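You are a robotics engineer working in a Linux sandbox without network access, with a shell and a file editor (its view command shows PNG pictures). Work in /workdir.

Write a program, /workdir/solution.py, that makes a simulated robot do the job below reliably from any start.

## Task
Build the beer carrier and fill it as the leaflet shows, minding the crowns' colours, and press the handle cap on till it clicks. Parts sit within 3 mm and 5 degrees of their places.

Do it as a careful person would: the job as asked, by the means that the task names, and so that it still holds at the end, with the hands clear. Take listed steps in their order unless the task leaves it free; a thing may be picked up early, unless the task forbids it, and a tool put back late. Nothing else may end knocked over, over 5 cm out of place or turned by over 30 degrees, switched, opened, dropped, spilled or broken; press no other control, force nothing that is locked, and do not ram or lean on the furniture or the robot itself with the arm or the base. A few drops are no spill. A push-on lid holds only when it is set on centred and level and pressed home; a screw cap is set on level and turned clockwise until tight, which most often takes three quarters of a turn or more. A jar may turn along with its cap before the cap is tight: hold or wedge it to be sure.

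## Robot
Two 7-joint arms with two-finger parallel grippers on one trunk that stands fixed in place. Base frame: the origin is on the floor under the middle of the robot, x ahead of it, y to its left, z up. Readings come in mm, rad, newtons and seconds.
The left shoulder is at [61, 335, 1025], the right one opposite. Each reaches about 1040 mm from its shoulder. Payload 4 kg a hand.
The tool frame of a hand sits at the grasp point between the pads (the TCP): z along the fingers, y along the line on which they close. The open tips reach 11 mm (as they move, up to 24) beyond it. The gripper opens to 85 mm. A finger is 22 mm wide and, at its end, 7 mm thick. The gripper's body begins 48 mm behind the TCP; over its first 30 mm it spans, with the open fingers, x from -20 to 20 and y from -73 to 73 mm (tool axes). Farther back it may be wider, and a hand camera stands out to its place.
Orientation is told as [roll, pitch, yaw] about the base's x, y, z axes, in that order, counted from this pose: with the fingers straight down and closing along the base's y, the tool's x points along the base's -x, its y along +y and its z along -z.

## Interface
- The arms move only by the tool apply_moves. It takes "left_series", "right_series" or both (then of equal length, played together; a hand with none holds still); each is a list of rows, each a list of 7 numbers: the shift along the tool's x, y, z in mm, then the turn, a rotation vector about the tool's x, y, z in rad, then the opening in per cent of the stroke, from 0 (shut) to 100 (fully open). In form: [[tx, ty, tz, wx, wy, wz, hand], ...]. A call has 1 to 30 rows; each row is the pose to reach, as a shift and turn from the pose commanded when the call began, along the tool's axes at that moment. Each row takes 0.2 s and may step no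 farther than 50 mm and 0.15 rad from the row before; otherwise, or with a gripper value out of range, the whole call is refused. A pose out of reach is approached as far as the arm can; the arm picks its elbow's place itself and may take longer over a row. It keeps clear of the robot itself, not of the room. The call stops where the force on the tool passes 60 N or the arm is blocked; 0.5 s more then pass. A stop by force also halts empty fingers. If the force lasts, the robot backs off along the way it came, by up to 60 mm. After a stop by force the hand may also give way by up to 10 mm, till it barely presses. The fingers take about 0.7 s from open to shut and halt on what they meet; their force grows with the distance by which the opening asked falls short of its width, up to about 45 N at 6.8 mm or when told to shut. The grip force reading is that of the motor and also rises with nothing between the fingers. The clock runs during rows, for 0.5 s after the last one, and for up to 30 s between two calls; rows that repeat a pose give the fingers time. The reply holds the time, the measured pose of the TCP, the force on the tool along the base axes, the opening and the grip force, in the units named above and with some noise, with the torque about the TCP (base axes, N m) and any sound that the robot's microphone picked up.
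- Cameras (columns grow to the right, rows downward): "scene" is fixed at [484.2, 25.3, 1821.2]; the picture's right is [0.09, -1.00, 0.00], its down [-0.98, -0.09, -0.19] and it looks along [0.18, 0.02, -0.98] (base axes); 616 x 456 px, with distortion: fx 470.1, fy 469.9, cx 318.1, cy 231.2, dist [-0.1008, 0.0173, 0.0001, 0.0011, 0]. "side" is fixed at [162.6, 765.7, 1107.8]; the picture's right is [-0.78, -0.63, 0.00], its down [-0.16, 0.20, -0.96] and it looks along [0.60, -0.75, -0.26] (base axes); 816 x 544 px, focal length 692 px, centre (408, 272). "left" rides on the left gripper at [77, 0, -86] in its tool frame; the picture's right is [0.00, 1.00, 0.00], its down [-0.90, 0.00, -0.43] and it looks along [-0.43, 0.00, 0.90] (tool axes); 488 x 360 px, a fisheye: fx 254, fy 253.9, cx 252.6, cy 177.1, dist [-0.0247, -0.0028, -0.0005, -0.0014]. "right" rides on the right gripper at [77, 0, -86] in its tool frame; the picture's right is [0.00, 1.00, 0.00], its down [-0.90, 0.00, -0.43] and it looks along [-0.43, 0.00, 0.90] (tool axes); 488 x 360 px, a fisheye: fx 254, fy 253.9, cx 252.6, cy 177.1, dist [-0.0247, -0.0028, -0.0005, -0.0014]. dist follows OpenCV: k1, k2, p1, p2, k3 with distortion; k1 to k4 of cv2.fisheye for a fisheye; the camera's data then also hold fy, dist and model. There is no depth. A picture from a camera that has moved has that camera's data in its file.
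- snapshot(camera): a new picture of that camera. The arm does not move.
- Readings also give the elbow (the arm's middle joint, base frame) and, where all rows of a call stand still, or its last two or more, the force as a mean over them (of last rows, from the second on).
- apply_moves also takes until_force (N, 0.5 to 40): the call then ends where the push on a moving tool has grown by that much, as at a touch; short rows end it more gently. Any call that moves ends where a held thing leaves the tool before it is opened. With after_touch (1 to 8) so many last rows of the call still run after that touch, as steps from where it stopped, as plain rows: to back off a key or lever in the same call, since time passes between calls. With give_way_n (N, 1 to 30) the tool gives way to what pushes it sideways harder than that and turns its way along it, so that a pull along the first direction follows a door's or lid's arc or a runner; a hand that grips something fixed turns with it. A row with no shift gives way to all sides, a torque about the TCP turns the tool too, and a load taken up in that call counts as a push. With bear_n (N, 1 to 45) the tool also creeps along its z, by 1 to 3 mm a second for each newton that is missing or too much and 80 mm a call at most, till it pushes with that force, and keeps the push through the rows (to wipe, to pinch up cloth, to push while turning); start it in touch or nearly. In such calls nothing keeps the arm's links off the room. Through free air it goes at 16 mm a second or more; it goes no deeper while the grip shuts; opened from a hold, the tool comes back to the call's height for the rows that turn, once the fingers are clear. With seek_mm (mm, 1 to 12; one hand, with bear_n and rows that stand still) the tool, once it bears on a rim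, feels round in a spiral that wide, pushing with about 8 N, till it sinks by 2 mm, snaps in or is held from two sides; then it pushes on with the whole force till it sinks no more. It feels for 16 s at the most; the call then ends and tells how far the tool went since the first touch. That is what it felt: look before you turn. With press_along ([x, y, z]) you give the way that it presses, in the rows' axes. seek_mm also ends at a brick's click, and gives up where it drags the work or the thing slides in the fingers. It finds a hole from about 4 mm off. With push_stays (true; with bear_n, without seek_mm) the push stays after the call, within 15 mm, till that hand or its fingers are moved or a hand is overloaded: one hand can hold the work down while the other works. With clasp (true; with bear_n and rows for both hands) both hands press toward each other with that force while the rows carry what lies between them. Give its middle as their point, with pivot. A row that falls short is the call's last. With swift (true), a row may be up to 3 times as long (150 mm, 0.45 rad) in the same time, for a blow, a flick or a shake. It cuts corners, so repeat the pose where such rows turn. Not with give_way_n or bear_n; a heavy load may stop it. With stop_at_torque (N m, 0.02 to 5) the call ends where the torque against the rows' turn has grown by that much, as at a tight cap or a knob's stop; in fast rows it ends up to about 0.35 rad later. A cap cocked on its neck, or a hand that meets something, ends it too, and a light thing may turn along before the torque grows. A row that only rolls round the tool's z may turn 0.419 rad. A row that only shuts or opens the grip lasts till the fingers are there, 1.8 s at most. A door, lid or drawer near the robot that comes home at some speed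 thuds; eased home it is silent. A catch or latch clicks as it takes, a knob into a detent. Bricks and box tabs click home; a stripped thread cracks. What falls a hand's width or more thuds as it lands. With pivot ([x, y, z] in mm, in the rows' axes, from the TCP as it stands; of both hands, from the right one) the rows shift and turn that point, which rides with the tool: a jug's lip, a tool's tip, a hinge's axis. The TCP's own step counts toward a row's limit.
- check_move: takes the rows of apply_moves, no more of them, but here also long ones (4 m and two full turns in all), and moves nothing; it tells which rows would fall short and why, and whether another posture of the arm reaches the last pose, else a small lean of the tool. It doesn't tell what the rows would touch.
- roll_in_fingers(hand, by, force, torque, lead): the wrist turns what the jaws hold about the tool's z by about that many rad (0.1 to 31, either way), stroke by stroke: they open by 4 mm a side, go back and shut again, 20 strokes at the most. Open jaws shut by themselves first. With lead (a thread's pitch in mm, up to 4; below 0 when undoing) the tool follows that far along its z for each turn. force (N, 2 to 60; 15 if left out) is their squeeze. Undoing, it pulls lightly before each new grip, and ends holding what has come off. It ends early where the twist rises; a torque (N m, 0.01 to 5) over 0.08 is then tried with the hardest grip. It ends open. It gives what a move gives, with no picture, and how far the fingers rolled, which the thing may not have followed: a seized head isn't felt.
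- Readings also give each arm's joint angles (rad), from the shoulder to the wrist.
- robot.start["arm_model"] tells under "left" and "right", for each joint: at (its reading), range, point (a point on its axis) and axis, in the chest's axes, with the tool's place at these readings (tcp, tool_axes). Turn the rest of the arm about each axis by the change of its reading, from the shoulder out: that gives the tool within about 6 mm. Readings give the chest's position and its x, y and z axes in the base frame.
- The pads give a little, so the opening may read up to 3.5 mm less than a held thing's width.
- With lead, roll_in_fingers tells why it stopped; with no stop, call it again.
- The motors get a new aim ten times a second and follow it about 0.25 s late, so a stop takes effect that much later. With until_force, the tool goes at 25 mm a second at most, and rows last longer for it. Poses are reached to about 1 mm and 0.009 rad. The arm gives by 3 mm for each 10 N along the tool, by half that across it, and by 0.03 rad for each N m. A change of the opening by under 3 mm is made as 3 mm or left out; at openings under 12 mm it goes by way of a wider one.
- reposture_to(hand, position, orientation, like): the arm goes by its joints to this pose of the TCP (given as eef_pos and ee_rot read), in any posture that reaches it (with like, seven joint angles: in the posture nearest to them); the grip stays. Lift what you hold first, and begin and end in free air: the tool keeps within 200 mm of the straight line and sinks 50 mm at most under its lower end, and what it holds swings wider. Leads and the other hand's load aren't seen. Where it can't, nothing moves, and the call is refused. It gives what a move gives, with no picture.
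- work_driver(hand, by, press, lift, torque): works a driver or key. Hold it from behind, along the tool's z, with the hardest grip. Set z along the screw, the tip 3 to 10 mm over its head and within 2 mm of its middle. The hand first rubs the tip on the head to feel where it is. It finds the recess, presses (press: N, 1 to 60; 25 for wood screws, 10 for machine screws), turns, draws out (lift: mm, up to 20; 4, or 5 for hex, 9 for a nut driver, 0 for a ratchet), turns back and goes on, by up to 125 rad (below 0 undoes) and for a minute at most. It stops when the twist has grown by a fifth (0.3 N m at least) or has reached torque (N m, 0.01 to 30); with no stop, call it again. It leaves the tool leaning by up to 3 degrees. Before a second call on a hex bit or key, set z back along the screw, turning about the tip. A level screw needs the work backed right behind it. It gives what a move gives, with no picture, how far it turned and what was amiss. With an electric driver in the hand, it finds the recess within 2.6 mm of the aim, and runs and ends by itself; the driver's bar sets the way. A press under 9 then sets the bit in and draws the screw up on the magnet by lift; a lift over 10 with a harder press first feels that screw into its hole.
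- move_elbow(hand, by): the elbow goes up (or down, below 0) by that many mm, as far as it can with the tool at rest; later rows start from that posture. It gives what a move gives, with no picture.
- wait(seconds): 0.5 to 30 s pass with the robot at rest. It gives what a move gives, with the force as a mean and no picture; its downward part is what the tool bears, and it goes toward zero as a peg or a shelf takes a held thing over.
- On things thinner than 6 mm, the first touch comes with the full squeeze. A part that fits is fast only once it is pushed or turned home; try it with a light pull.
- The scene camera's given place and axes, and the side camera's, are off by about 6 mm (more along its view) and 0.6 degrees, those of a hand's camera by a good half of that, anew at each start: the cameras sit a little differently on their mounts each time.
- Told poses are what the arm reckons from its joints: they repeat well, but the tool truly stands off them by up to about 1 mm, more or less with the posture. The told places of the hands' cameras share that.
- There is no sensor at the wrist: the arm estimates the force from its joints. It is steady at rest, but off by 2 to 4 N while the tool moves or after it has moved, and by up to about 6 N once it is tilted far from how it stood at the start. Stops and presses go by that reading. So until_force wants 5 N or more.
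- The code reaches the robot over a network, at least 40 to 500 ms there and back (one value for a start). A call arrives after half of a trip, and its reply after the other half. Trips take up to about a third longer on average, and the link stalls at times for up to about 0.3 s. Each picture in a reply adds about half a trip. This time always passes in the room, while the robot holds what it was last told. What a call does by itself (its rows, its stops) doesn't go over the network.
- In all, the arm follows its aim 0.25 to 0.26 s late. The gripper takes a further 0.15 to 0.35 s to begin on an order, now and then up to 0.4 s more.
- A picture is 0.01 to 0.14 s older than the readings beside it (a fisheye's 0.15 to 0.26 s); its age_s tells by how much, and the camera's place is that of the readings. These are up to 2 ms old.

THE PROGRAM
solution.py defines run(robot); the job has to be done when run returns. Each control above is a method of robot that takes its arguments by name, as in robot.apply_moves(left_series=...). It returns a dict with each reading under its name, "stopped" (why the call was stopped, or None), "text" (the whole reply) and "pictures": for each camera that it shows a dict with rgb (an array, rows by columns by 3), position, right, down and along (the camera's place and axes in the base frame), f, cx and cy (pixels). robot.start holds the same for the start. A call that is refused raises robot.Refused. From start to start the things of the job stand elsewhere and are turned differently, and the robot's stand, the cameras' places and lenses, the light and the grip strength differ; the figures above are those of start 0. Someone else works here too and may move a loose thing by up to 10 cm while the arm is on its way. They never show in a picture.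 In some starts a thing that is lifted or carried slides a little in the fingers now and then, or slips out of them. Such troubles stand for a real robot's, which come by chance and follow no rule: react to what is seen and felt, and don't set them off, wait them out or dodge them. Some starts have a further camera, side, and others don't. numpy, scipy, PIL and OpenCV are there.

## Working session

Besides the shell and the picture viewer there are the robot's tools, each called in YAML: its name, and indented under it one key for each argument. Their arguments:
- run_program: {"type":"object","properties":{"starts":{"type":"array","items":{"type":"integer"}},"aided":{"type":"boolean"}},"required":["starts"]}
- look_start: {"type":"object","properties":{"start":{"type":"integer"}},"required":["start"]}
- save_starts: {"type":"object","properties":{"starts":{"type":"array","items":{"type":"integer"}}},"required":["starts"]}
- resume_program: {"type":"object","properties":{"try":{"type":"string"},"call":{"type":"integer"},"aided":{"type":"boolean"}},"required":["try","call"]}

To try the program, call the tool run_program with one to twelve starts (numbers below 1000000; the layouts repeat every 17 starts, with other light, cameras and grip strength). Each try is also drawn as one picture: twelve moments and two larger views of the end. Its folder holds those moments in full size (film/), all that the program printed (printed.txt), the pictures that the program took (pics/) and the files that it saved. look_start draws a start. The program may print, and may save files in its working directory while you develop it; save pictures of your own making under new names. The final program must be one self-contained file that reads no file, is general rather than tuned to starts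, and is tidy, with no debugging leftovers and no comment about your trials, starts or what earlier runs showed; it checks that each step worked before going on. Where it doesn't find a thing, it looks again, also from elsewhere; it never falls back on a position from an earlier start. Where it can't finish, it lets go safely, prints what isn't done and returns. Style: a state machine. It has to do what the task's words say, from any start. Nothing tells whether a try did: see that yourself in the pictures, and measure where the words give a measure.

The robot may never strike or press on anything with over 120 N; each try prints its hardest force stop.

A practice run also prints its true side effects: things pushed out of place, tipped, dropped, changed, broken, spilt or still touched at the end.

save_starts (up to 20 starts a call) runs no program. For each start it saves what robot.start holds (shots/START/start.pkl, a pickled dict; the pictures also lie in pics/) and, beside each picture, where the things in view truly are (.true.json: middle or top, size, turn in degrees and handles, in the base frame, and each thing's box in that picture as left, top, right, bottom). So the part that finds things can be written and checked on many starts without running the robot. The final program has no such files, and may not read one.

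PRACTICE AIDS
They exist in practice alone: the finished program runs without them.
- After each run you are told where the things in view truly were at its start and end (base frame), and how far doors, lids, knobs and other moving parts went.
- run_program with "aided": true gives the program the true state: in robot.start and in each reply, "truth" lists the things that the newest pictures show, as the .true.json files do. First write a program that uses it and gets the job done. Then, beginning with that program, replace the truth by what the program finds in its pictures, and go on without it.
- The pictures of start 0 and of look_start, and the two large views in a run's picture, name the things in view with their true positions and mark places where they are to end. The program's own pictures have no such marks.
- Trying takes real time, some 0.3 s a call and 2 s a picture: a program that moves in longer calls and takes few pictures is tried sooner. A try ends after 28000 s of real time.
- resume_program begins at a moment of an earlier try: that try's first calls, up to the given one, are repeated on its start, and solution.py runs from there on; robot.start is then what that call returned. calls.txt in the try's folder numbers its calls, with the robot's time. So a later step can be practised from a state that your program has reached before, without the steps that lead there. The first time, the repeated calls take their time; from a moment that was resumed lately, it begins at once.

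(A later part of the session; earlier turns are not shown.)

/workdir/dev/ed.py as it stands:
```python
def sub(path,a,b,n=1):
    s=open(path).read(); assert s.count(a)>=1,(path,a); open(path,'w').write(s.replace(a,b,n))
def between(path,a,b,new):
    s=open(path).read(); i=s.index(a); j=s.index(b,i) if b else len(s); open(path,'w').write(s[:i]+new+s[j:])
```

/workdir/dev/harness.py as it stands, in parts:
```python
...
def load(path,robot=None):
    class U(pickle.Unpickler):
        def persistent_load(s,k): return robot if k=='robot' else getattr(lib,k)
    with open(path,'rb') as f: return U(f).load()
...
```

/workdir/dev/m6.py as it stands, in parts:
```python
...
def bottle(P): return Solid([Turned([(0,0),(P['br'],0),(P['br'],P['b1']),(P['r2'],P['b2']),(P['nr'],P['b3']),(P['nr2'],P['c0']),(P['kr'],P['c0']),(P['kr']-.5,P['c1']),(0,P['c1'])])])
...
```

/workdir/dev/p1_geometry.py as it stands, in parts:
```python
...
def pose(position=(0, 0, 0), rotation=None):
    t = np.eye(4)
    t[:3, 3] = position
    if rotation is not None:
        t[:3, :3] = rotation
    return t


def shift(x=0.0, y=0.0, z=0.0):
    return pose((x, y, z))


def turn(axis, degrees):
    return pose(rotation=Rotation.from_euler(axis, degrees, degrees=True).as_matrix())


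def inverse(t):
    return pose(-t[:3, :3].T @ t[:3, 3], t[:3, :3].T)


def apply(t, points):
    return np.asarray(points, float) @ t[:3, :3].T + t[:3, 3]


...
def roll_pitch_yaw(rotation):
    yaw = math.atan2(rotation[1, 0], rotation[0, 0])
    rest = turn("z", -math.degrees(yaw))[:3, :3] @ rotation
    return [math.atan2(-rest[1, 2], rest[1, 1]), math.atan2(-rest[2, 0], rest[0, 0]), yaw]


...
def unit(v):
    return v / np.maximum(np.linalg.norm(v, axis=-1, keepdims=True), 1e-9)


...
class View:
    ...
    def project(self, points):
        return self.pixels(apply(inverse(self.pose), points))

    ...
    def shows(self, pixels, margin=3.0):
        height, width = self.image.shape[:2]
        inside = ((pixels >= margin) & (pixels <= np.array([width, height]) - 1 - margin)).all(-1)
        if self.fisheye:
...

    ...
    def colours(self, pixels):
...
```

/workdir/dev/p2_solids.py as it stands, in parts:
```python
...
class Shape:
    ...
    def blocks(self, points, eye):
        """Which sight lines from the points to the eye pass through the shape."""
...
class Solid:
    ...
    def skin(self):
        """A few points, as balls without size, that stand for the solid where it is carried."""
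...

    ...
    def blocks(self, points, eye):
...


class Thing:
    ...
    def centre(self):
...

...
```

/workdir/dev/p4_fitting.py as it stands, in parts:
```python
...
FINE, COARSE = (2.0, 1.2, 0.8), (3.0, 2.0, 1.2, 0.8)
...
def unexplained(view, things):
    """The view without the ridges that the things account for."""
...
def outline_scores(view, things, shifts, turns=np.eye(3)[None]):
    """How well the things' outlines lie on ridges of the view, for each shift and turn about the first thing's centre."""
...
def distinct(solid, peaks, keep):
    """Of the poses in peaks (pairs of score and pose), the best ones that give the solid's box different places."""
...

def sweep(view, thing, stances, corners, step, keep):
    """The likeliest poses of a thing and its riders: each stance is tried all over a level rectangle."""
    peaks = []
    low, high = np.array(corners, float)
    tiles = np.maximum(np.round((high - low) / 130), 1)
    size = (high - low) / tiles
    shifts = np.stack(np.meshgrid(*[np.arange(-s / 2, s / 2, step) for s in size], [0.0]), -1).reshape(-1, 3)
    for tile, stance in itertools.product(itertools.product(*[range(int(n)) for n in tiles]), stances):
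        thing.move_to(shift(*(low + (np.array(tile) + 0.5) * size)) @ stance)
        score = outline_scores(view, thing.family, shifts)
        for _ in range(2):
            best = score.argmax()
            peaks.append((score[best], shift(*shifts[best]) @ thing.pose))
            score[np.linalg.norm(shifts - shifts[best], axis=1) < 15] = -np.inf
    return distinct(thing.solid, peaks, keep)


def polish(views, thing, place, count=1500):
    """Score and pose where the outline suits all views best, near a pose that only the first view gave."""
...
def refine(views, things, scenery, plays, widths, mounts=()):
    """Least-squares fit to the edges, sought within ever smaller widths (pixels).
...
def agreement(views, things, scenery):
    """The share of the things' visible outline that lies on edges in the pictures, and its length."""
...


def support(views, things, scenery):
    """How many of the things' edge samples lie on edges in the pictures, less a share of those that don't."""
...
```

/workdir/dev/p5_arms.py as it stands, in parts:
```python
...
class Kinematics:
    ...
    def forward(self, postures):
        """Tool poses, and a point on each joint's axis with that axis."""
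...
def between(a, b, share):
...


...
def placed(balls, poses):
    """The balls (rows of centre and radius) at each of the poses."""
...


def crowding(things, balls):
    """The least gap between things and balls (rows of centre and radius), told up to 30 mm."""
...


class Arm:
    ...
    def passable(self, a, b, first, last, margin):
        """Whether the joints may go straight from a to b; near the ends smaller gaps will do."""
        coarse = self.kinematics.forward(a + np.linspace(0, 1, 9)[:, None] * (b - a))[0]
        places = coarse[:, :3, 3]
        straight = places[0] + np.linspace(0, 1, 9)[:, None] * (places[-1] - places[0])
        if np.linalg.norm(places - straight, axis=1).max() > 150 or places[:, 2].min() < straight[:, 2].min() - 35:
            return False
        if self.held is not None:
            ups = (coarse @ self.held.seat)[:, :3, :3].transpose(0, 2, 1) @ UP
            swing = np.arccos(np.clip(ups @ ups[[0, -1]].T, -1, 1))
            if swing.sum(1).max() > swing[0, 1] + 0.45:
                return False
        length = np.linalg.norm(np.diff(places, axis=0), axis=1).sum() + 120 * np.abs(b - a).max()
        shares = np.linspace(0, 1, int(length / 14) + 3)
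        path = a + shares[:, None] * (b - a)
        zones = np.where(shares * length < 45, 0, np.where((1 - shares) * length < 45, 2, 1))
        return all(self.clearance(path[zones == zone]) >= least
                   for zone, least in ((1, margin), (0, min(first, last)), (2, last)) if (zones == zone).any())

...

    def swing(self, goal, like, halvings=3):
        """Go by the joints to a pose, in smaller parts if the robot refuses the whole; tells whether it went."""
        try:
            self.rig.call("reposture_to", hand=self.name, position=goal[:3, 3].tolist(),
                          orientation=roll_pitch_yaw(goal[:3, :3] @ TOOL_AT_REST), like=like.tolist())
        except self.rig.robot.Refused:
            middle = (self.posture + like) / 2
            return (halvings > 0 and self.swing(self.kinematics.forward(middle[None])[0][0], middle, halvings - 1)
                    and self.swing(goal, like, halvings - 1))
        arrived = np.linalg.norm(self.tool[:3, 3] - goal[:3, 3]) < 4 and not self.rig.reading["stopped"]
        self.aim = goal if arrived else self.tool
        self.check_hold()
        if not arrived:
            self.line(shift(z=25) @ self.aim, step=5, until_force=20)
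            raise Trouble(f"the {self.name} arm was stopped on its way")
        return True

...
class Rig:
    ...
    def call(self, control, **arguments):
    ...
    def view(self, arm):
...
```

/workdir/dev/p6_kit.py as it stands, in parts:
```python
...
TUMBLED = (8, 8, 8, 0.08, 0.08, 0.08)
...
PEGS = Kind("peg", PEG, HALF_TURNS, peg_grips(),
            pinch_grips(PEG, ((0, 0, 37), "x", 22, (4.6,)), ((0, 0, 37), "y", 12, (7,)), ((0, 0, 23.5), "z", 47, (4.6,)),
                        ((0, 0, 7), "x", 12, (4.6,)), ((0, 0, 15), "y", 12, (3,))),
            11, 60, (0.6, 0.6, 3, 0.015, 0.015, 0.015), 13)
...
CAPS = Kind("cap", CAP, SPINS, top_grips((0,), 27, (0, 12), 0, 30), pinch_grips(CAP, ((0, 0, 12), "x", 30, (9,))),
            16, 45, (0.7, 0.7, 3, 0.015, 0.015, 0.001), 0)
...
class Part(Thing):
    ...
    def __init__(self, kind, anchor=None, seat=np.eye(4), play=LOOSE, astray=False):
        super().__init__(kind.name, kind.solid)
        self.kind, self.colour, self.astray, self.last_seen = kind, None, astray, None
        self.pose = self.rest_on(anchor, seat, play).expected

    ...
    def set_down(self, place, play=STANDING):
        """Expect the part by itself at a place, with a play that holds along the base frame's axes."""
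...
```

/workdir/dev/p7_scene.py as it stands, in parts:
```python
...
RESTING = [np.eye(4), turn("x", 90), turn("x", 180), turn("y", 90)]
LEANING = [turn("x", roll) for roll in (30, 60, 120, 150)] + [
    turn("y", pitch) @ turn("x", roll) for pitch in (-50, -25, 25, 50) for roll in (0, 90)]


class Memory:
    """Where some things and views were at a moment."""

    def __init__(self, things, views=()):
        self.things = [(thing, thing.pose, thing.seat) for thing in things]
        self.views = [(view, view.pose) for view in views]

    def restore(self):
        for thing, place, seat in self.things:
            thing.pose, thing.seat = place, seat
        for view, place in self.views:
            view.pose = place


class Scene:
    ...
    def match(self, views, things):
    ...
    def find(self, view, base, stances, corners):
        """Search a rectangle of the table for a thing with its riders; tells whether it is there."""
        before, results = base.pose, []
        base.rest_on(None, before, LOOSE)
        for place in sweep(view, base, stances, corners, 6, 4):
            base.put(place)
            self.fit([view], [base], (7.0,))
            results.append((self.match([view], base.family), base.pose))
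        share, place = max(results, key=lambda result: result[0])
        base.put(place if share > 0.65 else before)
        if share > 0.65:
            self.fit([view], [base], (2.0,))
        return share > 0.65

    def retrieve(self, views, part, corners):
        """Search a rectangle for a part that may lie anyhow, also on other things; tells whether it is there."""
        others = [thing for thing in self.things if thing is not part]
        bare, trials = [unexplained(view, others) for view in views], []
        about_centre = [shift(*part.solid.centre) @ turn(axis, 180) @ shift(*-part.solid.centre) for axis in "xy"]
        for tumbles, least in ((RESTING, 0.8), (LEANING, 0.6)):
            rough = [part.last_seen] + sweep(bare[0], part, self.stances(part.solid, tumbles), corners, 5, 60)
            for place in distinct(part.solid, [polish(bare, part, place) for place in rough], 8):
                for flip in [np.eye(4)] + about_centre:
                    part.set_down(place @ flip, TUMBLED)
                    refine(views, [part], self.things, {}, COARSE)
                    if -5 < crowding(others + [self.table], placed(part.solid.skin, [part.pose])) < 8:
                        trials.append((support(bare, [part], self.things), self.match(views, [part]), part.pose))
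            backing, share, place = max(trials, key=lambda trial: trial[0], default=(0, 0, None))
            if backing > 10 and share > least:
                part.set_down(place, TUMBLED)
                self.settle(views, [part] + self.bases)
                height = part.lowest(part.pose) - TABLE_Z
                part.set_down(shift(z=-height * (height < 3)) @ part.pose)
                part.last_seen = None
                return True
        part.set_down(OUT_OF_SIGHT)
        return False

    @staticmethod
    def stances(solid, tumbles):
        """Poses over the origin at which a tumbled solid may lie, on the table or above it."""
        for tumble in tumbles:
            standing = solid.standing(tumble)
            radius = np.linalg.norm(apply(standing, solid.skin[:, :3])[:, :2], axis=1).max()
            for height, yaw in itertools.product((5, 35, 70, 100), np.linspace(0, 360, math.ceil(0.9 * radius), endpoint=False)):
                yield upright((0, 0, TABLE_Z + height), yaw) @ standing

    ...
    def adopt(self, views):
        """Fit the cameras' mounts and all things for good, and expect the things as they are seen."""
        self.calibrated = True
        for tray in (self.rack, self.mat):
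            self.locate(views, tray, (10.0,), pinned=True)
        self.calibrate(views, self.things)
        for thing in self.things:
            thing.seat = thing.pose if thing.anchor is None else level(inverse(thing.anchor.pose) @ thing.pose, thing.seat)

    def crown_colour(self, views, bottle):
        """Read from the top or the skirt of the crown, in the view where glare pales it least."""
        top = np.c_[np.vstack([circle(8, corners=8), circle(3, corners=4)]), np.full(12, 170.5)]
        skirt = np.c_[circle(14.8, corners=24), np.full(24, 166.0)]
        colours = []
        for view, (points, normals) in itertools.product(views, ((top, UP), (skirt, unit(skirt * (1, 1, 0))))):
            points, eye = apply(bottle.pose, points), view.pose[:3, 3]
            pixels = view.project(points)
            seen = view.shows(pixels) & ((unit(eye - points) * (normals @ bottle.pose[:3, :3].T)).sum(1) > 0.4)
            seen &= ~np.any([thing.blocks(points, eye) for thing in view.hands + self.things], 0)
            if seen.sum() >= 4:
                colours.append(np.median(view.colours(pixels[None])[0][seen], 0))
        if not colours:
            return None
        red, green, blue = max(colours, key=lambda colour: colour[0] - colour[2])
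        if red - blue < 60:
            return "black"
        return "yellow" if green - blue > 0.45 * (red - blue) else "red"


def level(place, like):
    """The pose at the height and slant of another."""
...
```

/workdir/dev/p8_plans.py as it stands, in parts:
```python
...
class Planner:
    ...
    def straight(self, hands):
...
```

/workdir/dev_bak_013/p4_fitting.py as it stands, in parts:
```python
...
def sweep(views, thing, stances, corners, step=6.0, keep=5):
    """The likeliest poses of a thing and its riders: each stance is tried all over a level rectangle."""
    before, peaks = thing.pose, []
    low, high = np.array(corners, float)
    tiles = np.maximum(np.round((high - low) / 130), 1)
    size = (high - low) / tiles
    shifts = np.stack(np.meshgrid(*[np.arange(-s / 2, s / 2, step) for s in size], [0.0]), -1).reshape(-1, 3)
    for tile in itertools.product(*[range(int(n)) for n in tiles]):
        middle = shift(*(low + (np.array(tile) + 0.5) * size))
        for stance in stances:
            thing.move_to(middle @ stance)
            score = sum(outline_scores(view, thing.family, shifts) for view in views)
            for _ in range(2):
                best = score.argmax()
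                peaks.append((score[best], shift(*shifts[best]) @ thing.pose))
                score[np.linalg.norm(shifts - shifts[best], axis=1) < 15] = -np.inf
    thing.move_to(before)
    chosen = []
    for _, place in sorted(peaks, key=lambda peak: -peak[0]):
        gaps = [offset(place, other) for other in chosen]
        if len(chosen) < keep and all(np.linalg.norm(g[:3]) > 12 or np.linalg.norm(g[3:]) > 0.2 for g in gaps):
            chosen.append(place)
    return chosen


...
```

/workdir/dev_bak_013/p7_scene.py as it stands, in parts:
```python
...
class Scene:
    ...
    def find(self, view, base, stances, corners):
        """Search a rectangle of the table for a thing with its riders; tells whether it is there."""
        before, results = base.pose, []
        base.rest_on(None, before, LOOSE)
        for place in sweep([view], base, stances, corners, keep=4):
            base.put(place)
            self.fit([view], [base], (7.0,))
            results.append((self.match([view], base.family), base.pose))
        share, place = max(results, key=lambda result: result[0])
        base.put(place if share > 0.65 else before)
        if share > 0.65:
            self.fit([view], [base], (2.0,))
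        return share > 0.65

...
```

```bash
cd /workdir; cp -r dev dev_bak_017; cp dev/solution_017.py.txt solution.py; cd dev; cat rv.py; ls ../runs/01[2-6]*/fit/R*.pkl | wc -l; sed -n '/^class Solid/,/^class Thing/p' p2_solids.py; python - <<'E'
from ed import *
between('p5_arms.py','    def swing(self, goal, like, halvings=3):','        arrived = np.linalg.norm','''    def bend(self, a, b):
        """How far the tool leaves the straight line when the joints go evenly from a to b."""
        shares = np.linspace(0, 1, 9)[:, None]
        places = self.kinematics.forward(a + shares * (b - a))[0][:, :3, 3]
        return np.linalg.norm(places - places[0] - shares * (places[-1] - places[0]), axis=1).max()

    def swing(self, goal, like, halvings=4):
        """Go evenly by the joints to a pose; tells whether it went.

        On a long move the robot would pick a way of its own, so that is halved, as is one that it refuses."""
        short = np.abs(like - self.posture).max() < 1.2 and self.bend(self.posture, like) < 50
        if short and self.reposture(goal, like):
            return True
        middle = (self.posture + like) / 2
        return (halvings > 0 and self.swing(self.kinematics.forward(middle[None])[0][0], middle, halvings - 1)
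                and self.swing(goal, like, halvings - 1))

    def reposture(self, goal, like):
        try:
            self.rig.call("reposture_to", hand=self.name, position=goal[:3, 3].tolist(),
                          orientation=roll_pitch_yaw(goal[:3, :3] @ TOOL_AT_REST), like=like.tolist())
        except self.rig.robot.Refused:
            return False
''')
sub('p5_arms.py','''        straight = places[0] + np.linspace(0, 1, 9)[:, None] * (places[-1] - places[0])
        if np.linalg.norm(places - straight, axis=1).max() > 150 or places[:, 2].min() < straight[:, 2].min() - 35:
''','''        if self.bend(a, b) > 150 or places[:, 2].min() < places[[0, -1], 2].min() - 35:
''')
E
sed -n '/def bend/,/def rows/p' p5_arms.py
```

```text
"""python rv.py run tag...: redo a search for a dropped part and draw crops round the truth or the result"""
from harness import *
import glob
ims=[]
for a in sys.argv[1:]:
    run,tag=a.split(':'); f=glob.glob(f'/workdir/runs/{run}/fit/R{int(tag):04d}_*.pkl')[0]
    sc,views,part,corners=load(f); last=apply(part.last_seen,part.solid.centre); t=time.process_time()
    r=sc.retrieve(views,part,corners); print(a,part.name,r,part.centre,show(part.pose),'%.2f/%d'%agreement(views,[part],sc.things),f'cpu {time.process_time()-t:.0f}')
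    c=part.centre if r else last*(1,1,0)+(0,0,765)
    for v in views:
        R=max(45,1.3*np.linalg.norm(part.solid.half)*254/np.linalg.norm(c-v.pose[:3,3])); s=min(200/R,5)
        im=np.pad(draw(v,[part],sc.things,s),((500,500),(500,500),(0,0))); x,y=(v.project(c)*s+500).astype(int)
        ims.append(im[y-200:y+200,x-200:x+200])
sheet(ims,'/workdir/v/a.png',3)
16
class Solid:
    """A union of shapes; crisp tells from their points which edges show well in pictures."""

    def __init__(self, shapes, spacing=4.0, crisp=None):
        self.shapes, self.spacing, self.crisp = shapes, spacing, crisp
        corners = np.vstack([shape.box @ shape.axes.T for shape in shapes])
        self.box = np.array([corners.min(0), corners.max(0)])
        self.centre, self.half = self.box.mean(0), (self.box[1] - self.box[0]) / 2

    def edges(self):
        """Edge samples, without the seams where two shapes join."""
        kept = []
        for shape in self.shapes:
            rows = shape.edges(self.spacing)
            for other in self.shapes:
                for sense in (1, -1) if other is not shape else ():
                    rows = rows[other.distance(rows[:, :3] + 0.2 * sense * (rows[:, 6:9] - rows[:, 9:12])) > -0.1]
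            kept.append(rows)
        rows = np.vstack(kept)
        return rows if self.crisp is None else rows[self.crisp(*rows[:, :3].T)]

    def skin(self):
        """A few points, as balls without size, that stand for the solid where it is carried."""
        points = np.vstack([shape.edges(10.0)[:, :3] for shape in self.shapes])
        points = points[np.unique(np.floor(points / 9), axis=0, return_index=True)[1]]
        return np.c_[points, np.zeros(len(points))]

    def standing(self, stance):
        """The pose in which the solid, turned by a stance, stands on the origin."""
        x, y, _ = apply(stance, self.centre)
        return shift(-x, -y, -apply(stance, self.skin[:, :3])[:, 2].min()) @ stance

    def distance(self, points):
        return np.min([shape.distance(points) for shape in self.shapes], 0)

    def blocks(self, points, eye):
        _, enter, leave = through_box(self.box, points, eye)
        hit = leave > enter
        if hit.any():
            hit[hit] = np.any([shape.blocks(points[hit], eye) for shape in self.shapes], 0)
        return hit


class Thing:
    def bend(self, a, b):
        """How far the tool leaves the straight line when the joints go evenly from a to b."""
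        shares = np.linspace(0, 1, 9)[:, None]
        places = self.kinematics.forward(a + shares * (b - a))[0][:, :3, 3]
        return np.linalg.norm(places - places[0] - shares * (places[-1] - places[0]), axis=1).max()

    def swing(self, goal, like, halvings=4):
        """Go evenly by the joints to a pose; tells whether it went.

        On a long move the robot would pick a way of its own, so that is halved, as is one that it refuses."""
        short = np.abs(like - self.posture).max() < 1.2 and self.bend(self.posture, like) < 50
        if short and self.reposture(goal, like):
            return True
        middle = (self.posture + like) / 2
        return (halvings > 0 and self.swing(self.kinematics.forward(middle[None])[0][0], middle, halvings - 1)
                and self.swing(goal, like, halvings - 1))

    def reposture(self, goal, like):
        try:
            self.rig.call("reposture_to", hand=self.name, position=goal[:3, 3].tolist(),
                          orientation=roll_pitch_yaw(goal[:3, :3] @ TOOL_AT_REST), like=like.tolist())
        except self.rig.robot.Refused:
            return False
        arrived = np.linalg.norm(self.tool[:3, 3] - goal[:3, 3]) < 4 and not self.rig.reading["stopped"]
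        self.aim = goal if arrived else self.tool
        self.check_hold()
        if not arrived:
            self.line(shift(z=25) @ self.aim, step=5, until_force=20)
            raise Trouble(f"the {self.name} arm was stopped on its way")
        return True

    def rows(self, poses):
```

```bash
cd /workdir/dev; python - <<'E'
from ed import *
sub('p4_fitting.py','def sweep(view, thing, stances, corners, step, keep):','def sweep(views, thing, stances, corners, step, keep):')
sub('p4_fitting.py','        score = outline_scores(view, thing.family, shifts)\n','        score = sum(outline_scores(view, thing.family, shifts) for view in views)\n')
sub('p7_scene.py','for place in sweep(view, base,','for place in sweep([view], base,')
between('p7_scene.py','    def retrieve(self, views, part, corners):','            backing, share, place = max(','''    def retrieve(self, views, part, corners):
        """Search a rectangle for a part that may lie anyhow; tells whether it is there.

        It is first sought lying flat in all views at once, then in the first view alone at any height or slant."""
        others = [thing for thing in self.things if thing is not part]
        bare, trials = [unexplained(view, others) for view in views], []
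        about_centre = [shift(*part.solid.centre) @ turn(axis, 180) @ shift(*-part.solid.centre) for axis in "xy"]
        for lookouts, tumbles, heights, least in (
                (bare, RESTING, LEVELS, 0.8), (bare[:1], RESTING, ALOFT, 0.8), (bare[:1], LEANING, ALOFT, 0.6)):
            rough = [part.last_seen] + sweep(lookouts, part, self.stances(part.solid, tumbles, heights), corners, 5, 60)
            for place in distinct(part.solid, [polish(bare, part, place) for place in rough], 8):
                for flip in [np.eye(4)] + about_centre:
                    part.set_down(place @ flip, TUMBLED)
                    refine(views, [part], self.things, {}, COARSE)
                    rests = -5 < crowding(others + [self.table], placed(part.solid.skin, [part.pose])) < 8
                    if rests and not abs(self.redness(views, part) - part.redness) > 0.1 + 0.35 * abs(part.redness):
                        trials.append((support(bare, [part], self.things), self.match(views, [part]), part.pose))
''')
sub('p7_scene.py','def stances(solid, tumbles):','def stances(solid, tumbles, heights):')
sub('p7_scene.py','itertools.product((5, 35, 70, 100), np.linspace','itertools.product(heights, np.linspace')
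sub('p7_scene.py','''

class Memory:''','''LEVELS, ALOFT = (0, TRAY_TOP, FLOOR_TOP), (5, 35, 70, 100)


class Memory:''')
sub('p7_scene.py','''(0, 90)]
LEVELS''','''(0, 90)]
LEVELS''')
sub('p7_scene.py','''            thing.seat = thing.pose if thing.anchor is None else level(inverse(thing.anchor.pose) @ thing.pose, thing.seat)
''','''            thing.seat = thing.pose if thing.anchor is None else level(inverse(thing.anchor.pose) @ thing.pose, thing.seat)
        for part in self.parts:
            part.redness = self.redness(views, part) if part.kind in (PEGS, CAPS) else math.nan

    def colours_at(self, view, points, spare=None):
        """The colours at those of the points that nothing hides, unless it is the spare thing."""
        pixels = view.project(points)
        hidden = np.any([thing.blocks(points, view.pose[:3, 3]) for thing in view.hands + self.things if thing is not spare], 0)
        return view.colours(pixels[None])[0][view.shows(pixels) & ~hidden]

    def redness(self, views, part):
        """How much more red than green the part shows, from -1 to 1; not a number if it is hidden."""
        points = (apply(part.pose, part.solid.skin[:, :3]) + part.centre) / 2
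        red, green, _ = np.vstack([self.colours_at(view, points, part) for view in views]).T
        return np.median((red - green) / (red + green + 1)) if len(red) else math.nan
''')
between('p7_scene.py','            points, eye = apply(bottle.pose, points), view.pose[:3, 3]','        if not colours:','''            points = apply(bottle.pose, points)
            facing = (unit(view.pose[:3, 3] - points) * (normals @ bottle.pose[:3, :3].T)).sum(1) > 0.4
            if facing.any() and len(seen := self.colours_at(view, points[facing])) >= 4:
                colours.append(np.median(seen, 0))
''')
sub('p6_kit.py','self.kind, self.colour, self.astray, self.last_seen = kind, None, astray, None','self.kind, self.astray, self.last_seen = kind, astray, None\n        self.colour, self.redness = None, math.nan')
E
sed -n 1,14p p7_scene.py
cat > rall.py <<'E'
"""redo all saved searches, compare with the truth"""
from harness import *
import glob
for f in sys.argv[1:]:
    sc,views,part,corners=load(f); t=time.process_time()
    part.redness={'peg':.25,'cap':-.45}.get(part.name,math.nan) if math.isnan(getattr(part,'redness',math.nan)) else part.redness
    r=sc.retrieve(views,part,corners)
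    tr=[np.array(x['centre']) for x in getattr(sc,'truth',[]) if part.name in x['name'] and 'centre' in x]
    print(f[-30:],part.name,r,part.centre.round(),'%.2f/%d'%agreement(views,[part],sc.things),'red %.2f'%sc.redness(views,part),'miss',min([np.linalg.norm(c-part.centre) for c in tr],default=np.nan).round() if tr else '-',f'cpu {time.process_time()-t:.0f}',flush=True)
E
(OMP_NUM_THREADS=1 timeout 570 python rall.py /tmp/r107_*.pkl $(ls ../runs/01[2-6]*/fit/R*.pkl | head -6) > /tmp/r1.txt 2>&1 &) ; OMP_NUM_THREADS=1 timeout 570 python rall.py $(ls ../runs/01[2-6]*/fit/R*.pkl | tail -10); cat /tmp/r1.txt
```

```text
# ----------------------------------------------------------------------------
# The scene: where the things are, as the hand cameras tell
# ----------------------------------------------------------------------------

SURE, PLAIN = 0.55, 0.92
REACHES = (3.0, 7.0, 16.0)

# How a part may have come to rest: on one of its sides, or leaning on something.
RESTING = [np.eye(4), turn("x", 90), turn("x", 180), turn("y", 90)]
LEANING = [turn("x", roll) for roll in (30, 60, 120, 150)] + [
    turn("y", pitch) @ turn("x", roll) for pitch in (-50, -25, 25, 50) for roll in (0, 90)]
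LEVELS, ALOFT = (0, TRAY_TOP, FLOOR_TOP), (5, 35, 70, 100)


s/014_start31/fit/R0297_43.pkl peg True [ 501. -356.  773.] 0.67/45 red 0.44 miss 226.0 cpu 92
s/014_start31/fit/R0311_47.pkl peg True [ 636. -176.  772.] 0.88/98 red 0.21 miss 1.0 cpu 31
s/014_start31/fit/R0420_63.pkl side rail True [704. 322. 780.] 0.95/500 red -0.23 miss 3.0 cpu 264
s/014_start31/fit/R0509_76.pkl cross divider True [647. 186. 770.] 0.98/256 red 0.12 miss 2.0 cpu 146
/tmp/r107_278.pkl peg True [765.  38. 764.] 0.98/90 red nan miss - cpu 27
/tmp/r107_294.pkl peg True [766.  37. 763.] 1.00/84 red 0.32 miss - cpu 29
/tmp/r107_308.pkl peg False [    0.     0. -2976.] 0.00/0 red 0.09 miss - cpu 90
s/014_start30/fit/R0080_18.pkl peg True [ 623. -217.  757.] 0.81/126 red 0.17 miss 15.0 cpu 85
s/014_start30/fit/R0100_23.pkl peg True [ 628. -217.  756.] 0.69/83 red 0.16 miss 20.0 cpu 30
```

```bash
cd /workdir; ls; ls dev; wc -l dev/p*.py; ls runs | tail -30; free -m
```

```text
dev
dev_bak_007
dev_bak_009
dev_bak_011
dev_bak_012
dev_bak_013
dev_bak_015
dev_bak_016
dev_bak_017
pics
runs
shots
solution.py
start0
v
__pycache__
an.py
an101.py
an101b.py
an101c.py
an107.py
an107b.py
an111.py
build.py
drift.py
dry.py
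dry2.py
ed.py
errs.py
ex.py
ex2.py
ex3.py
fake.py
fc.py
fn.py
fs.py
fs2.py
fv.py
geo.py
harness.py
hl.py
kin.py
layouts.pkl
lg.sh
lib.py
lm.py
log.pkl
m1.py
m2.py
m3.py
m4.py
m5.py
m6.py
m7.py
m8.py
mem.py
memlog.sh
mont.py
mounts0.pkl
mounts5.pkl
old
ortho.py
p0_head.py
p1_geometry.py
p2_solids.py
p3_models.py
p4_fitting.py
p5_arms.py
p6_kit.py
p7_scene.py
p8_plans.py
p9_job.py
pfit.py
rall.py
rv.py
slides.py
solution_017.py.txt
sv.py
t1.py
t10.py
t107.py
t11.py
t12.pkl
t12.py
t12b.py
t13.py
t14.py
t15.py
t16.py
t17.py
t18.py
t19.py
t2.py
t20.py
t20c.py
t21.py
t3.py
t4.py
t5.py
t6.py
t7.py
t8.py
t9.py
w2.py
w3.py
wp.py
    15 dev/p0_head.py
   156 dev/p1_geometry.py
   265 dev/p2_solids.py
   104 dev/p3_models.py
   306 dev/p4_fitting.py
   436 dev/p5_arms.py
   203 dev/p6_kit.py
   241 dev/p7_scene.py
   100 dev/p8_plans.py
   640 dev/p9_job.py
    39 dev/pfit.py
  2505 total
015_start46
015_start47
015_start48
016_start32
016_start37
016_start39
016_start48
016_start55
016_start57
016_start58
016_start60
016_start62
016_start63
017_start101
017_start102
017_start103
017_start104
017_start105
017_start106
017_start107
017_start108
017_start109
017_start110
017_start111
017_start112
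018_start107
019_start107
020_start107
021_start107
022_start107
               total        used        free      shared  buff/cache   available
Mem:            3984         301        3737          13         138        3682
Swap:              0           0           0
```

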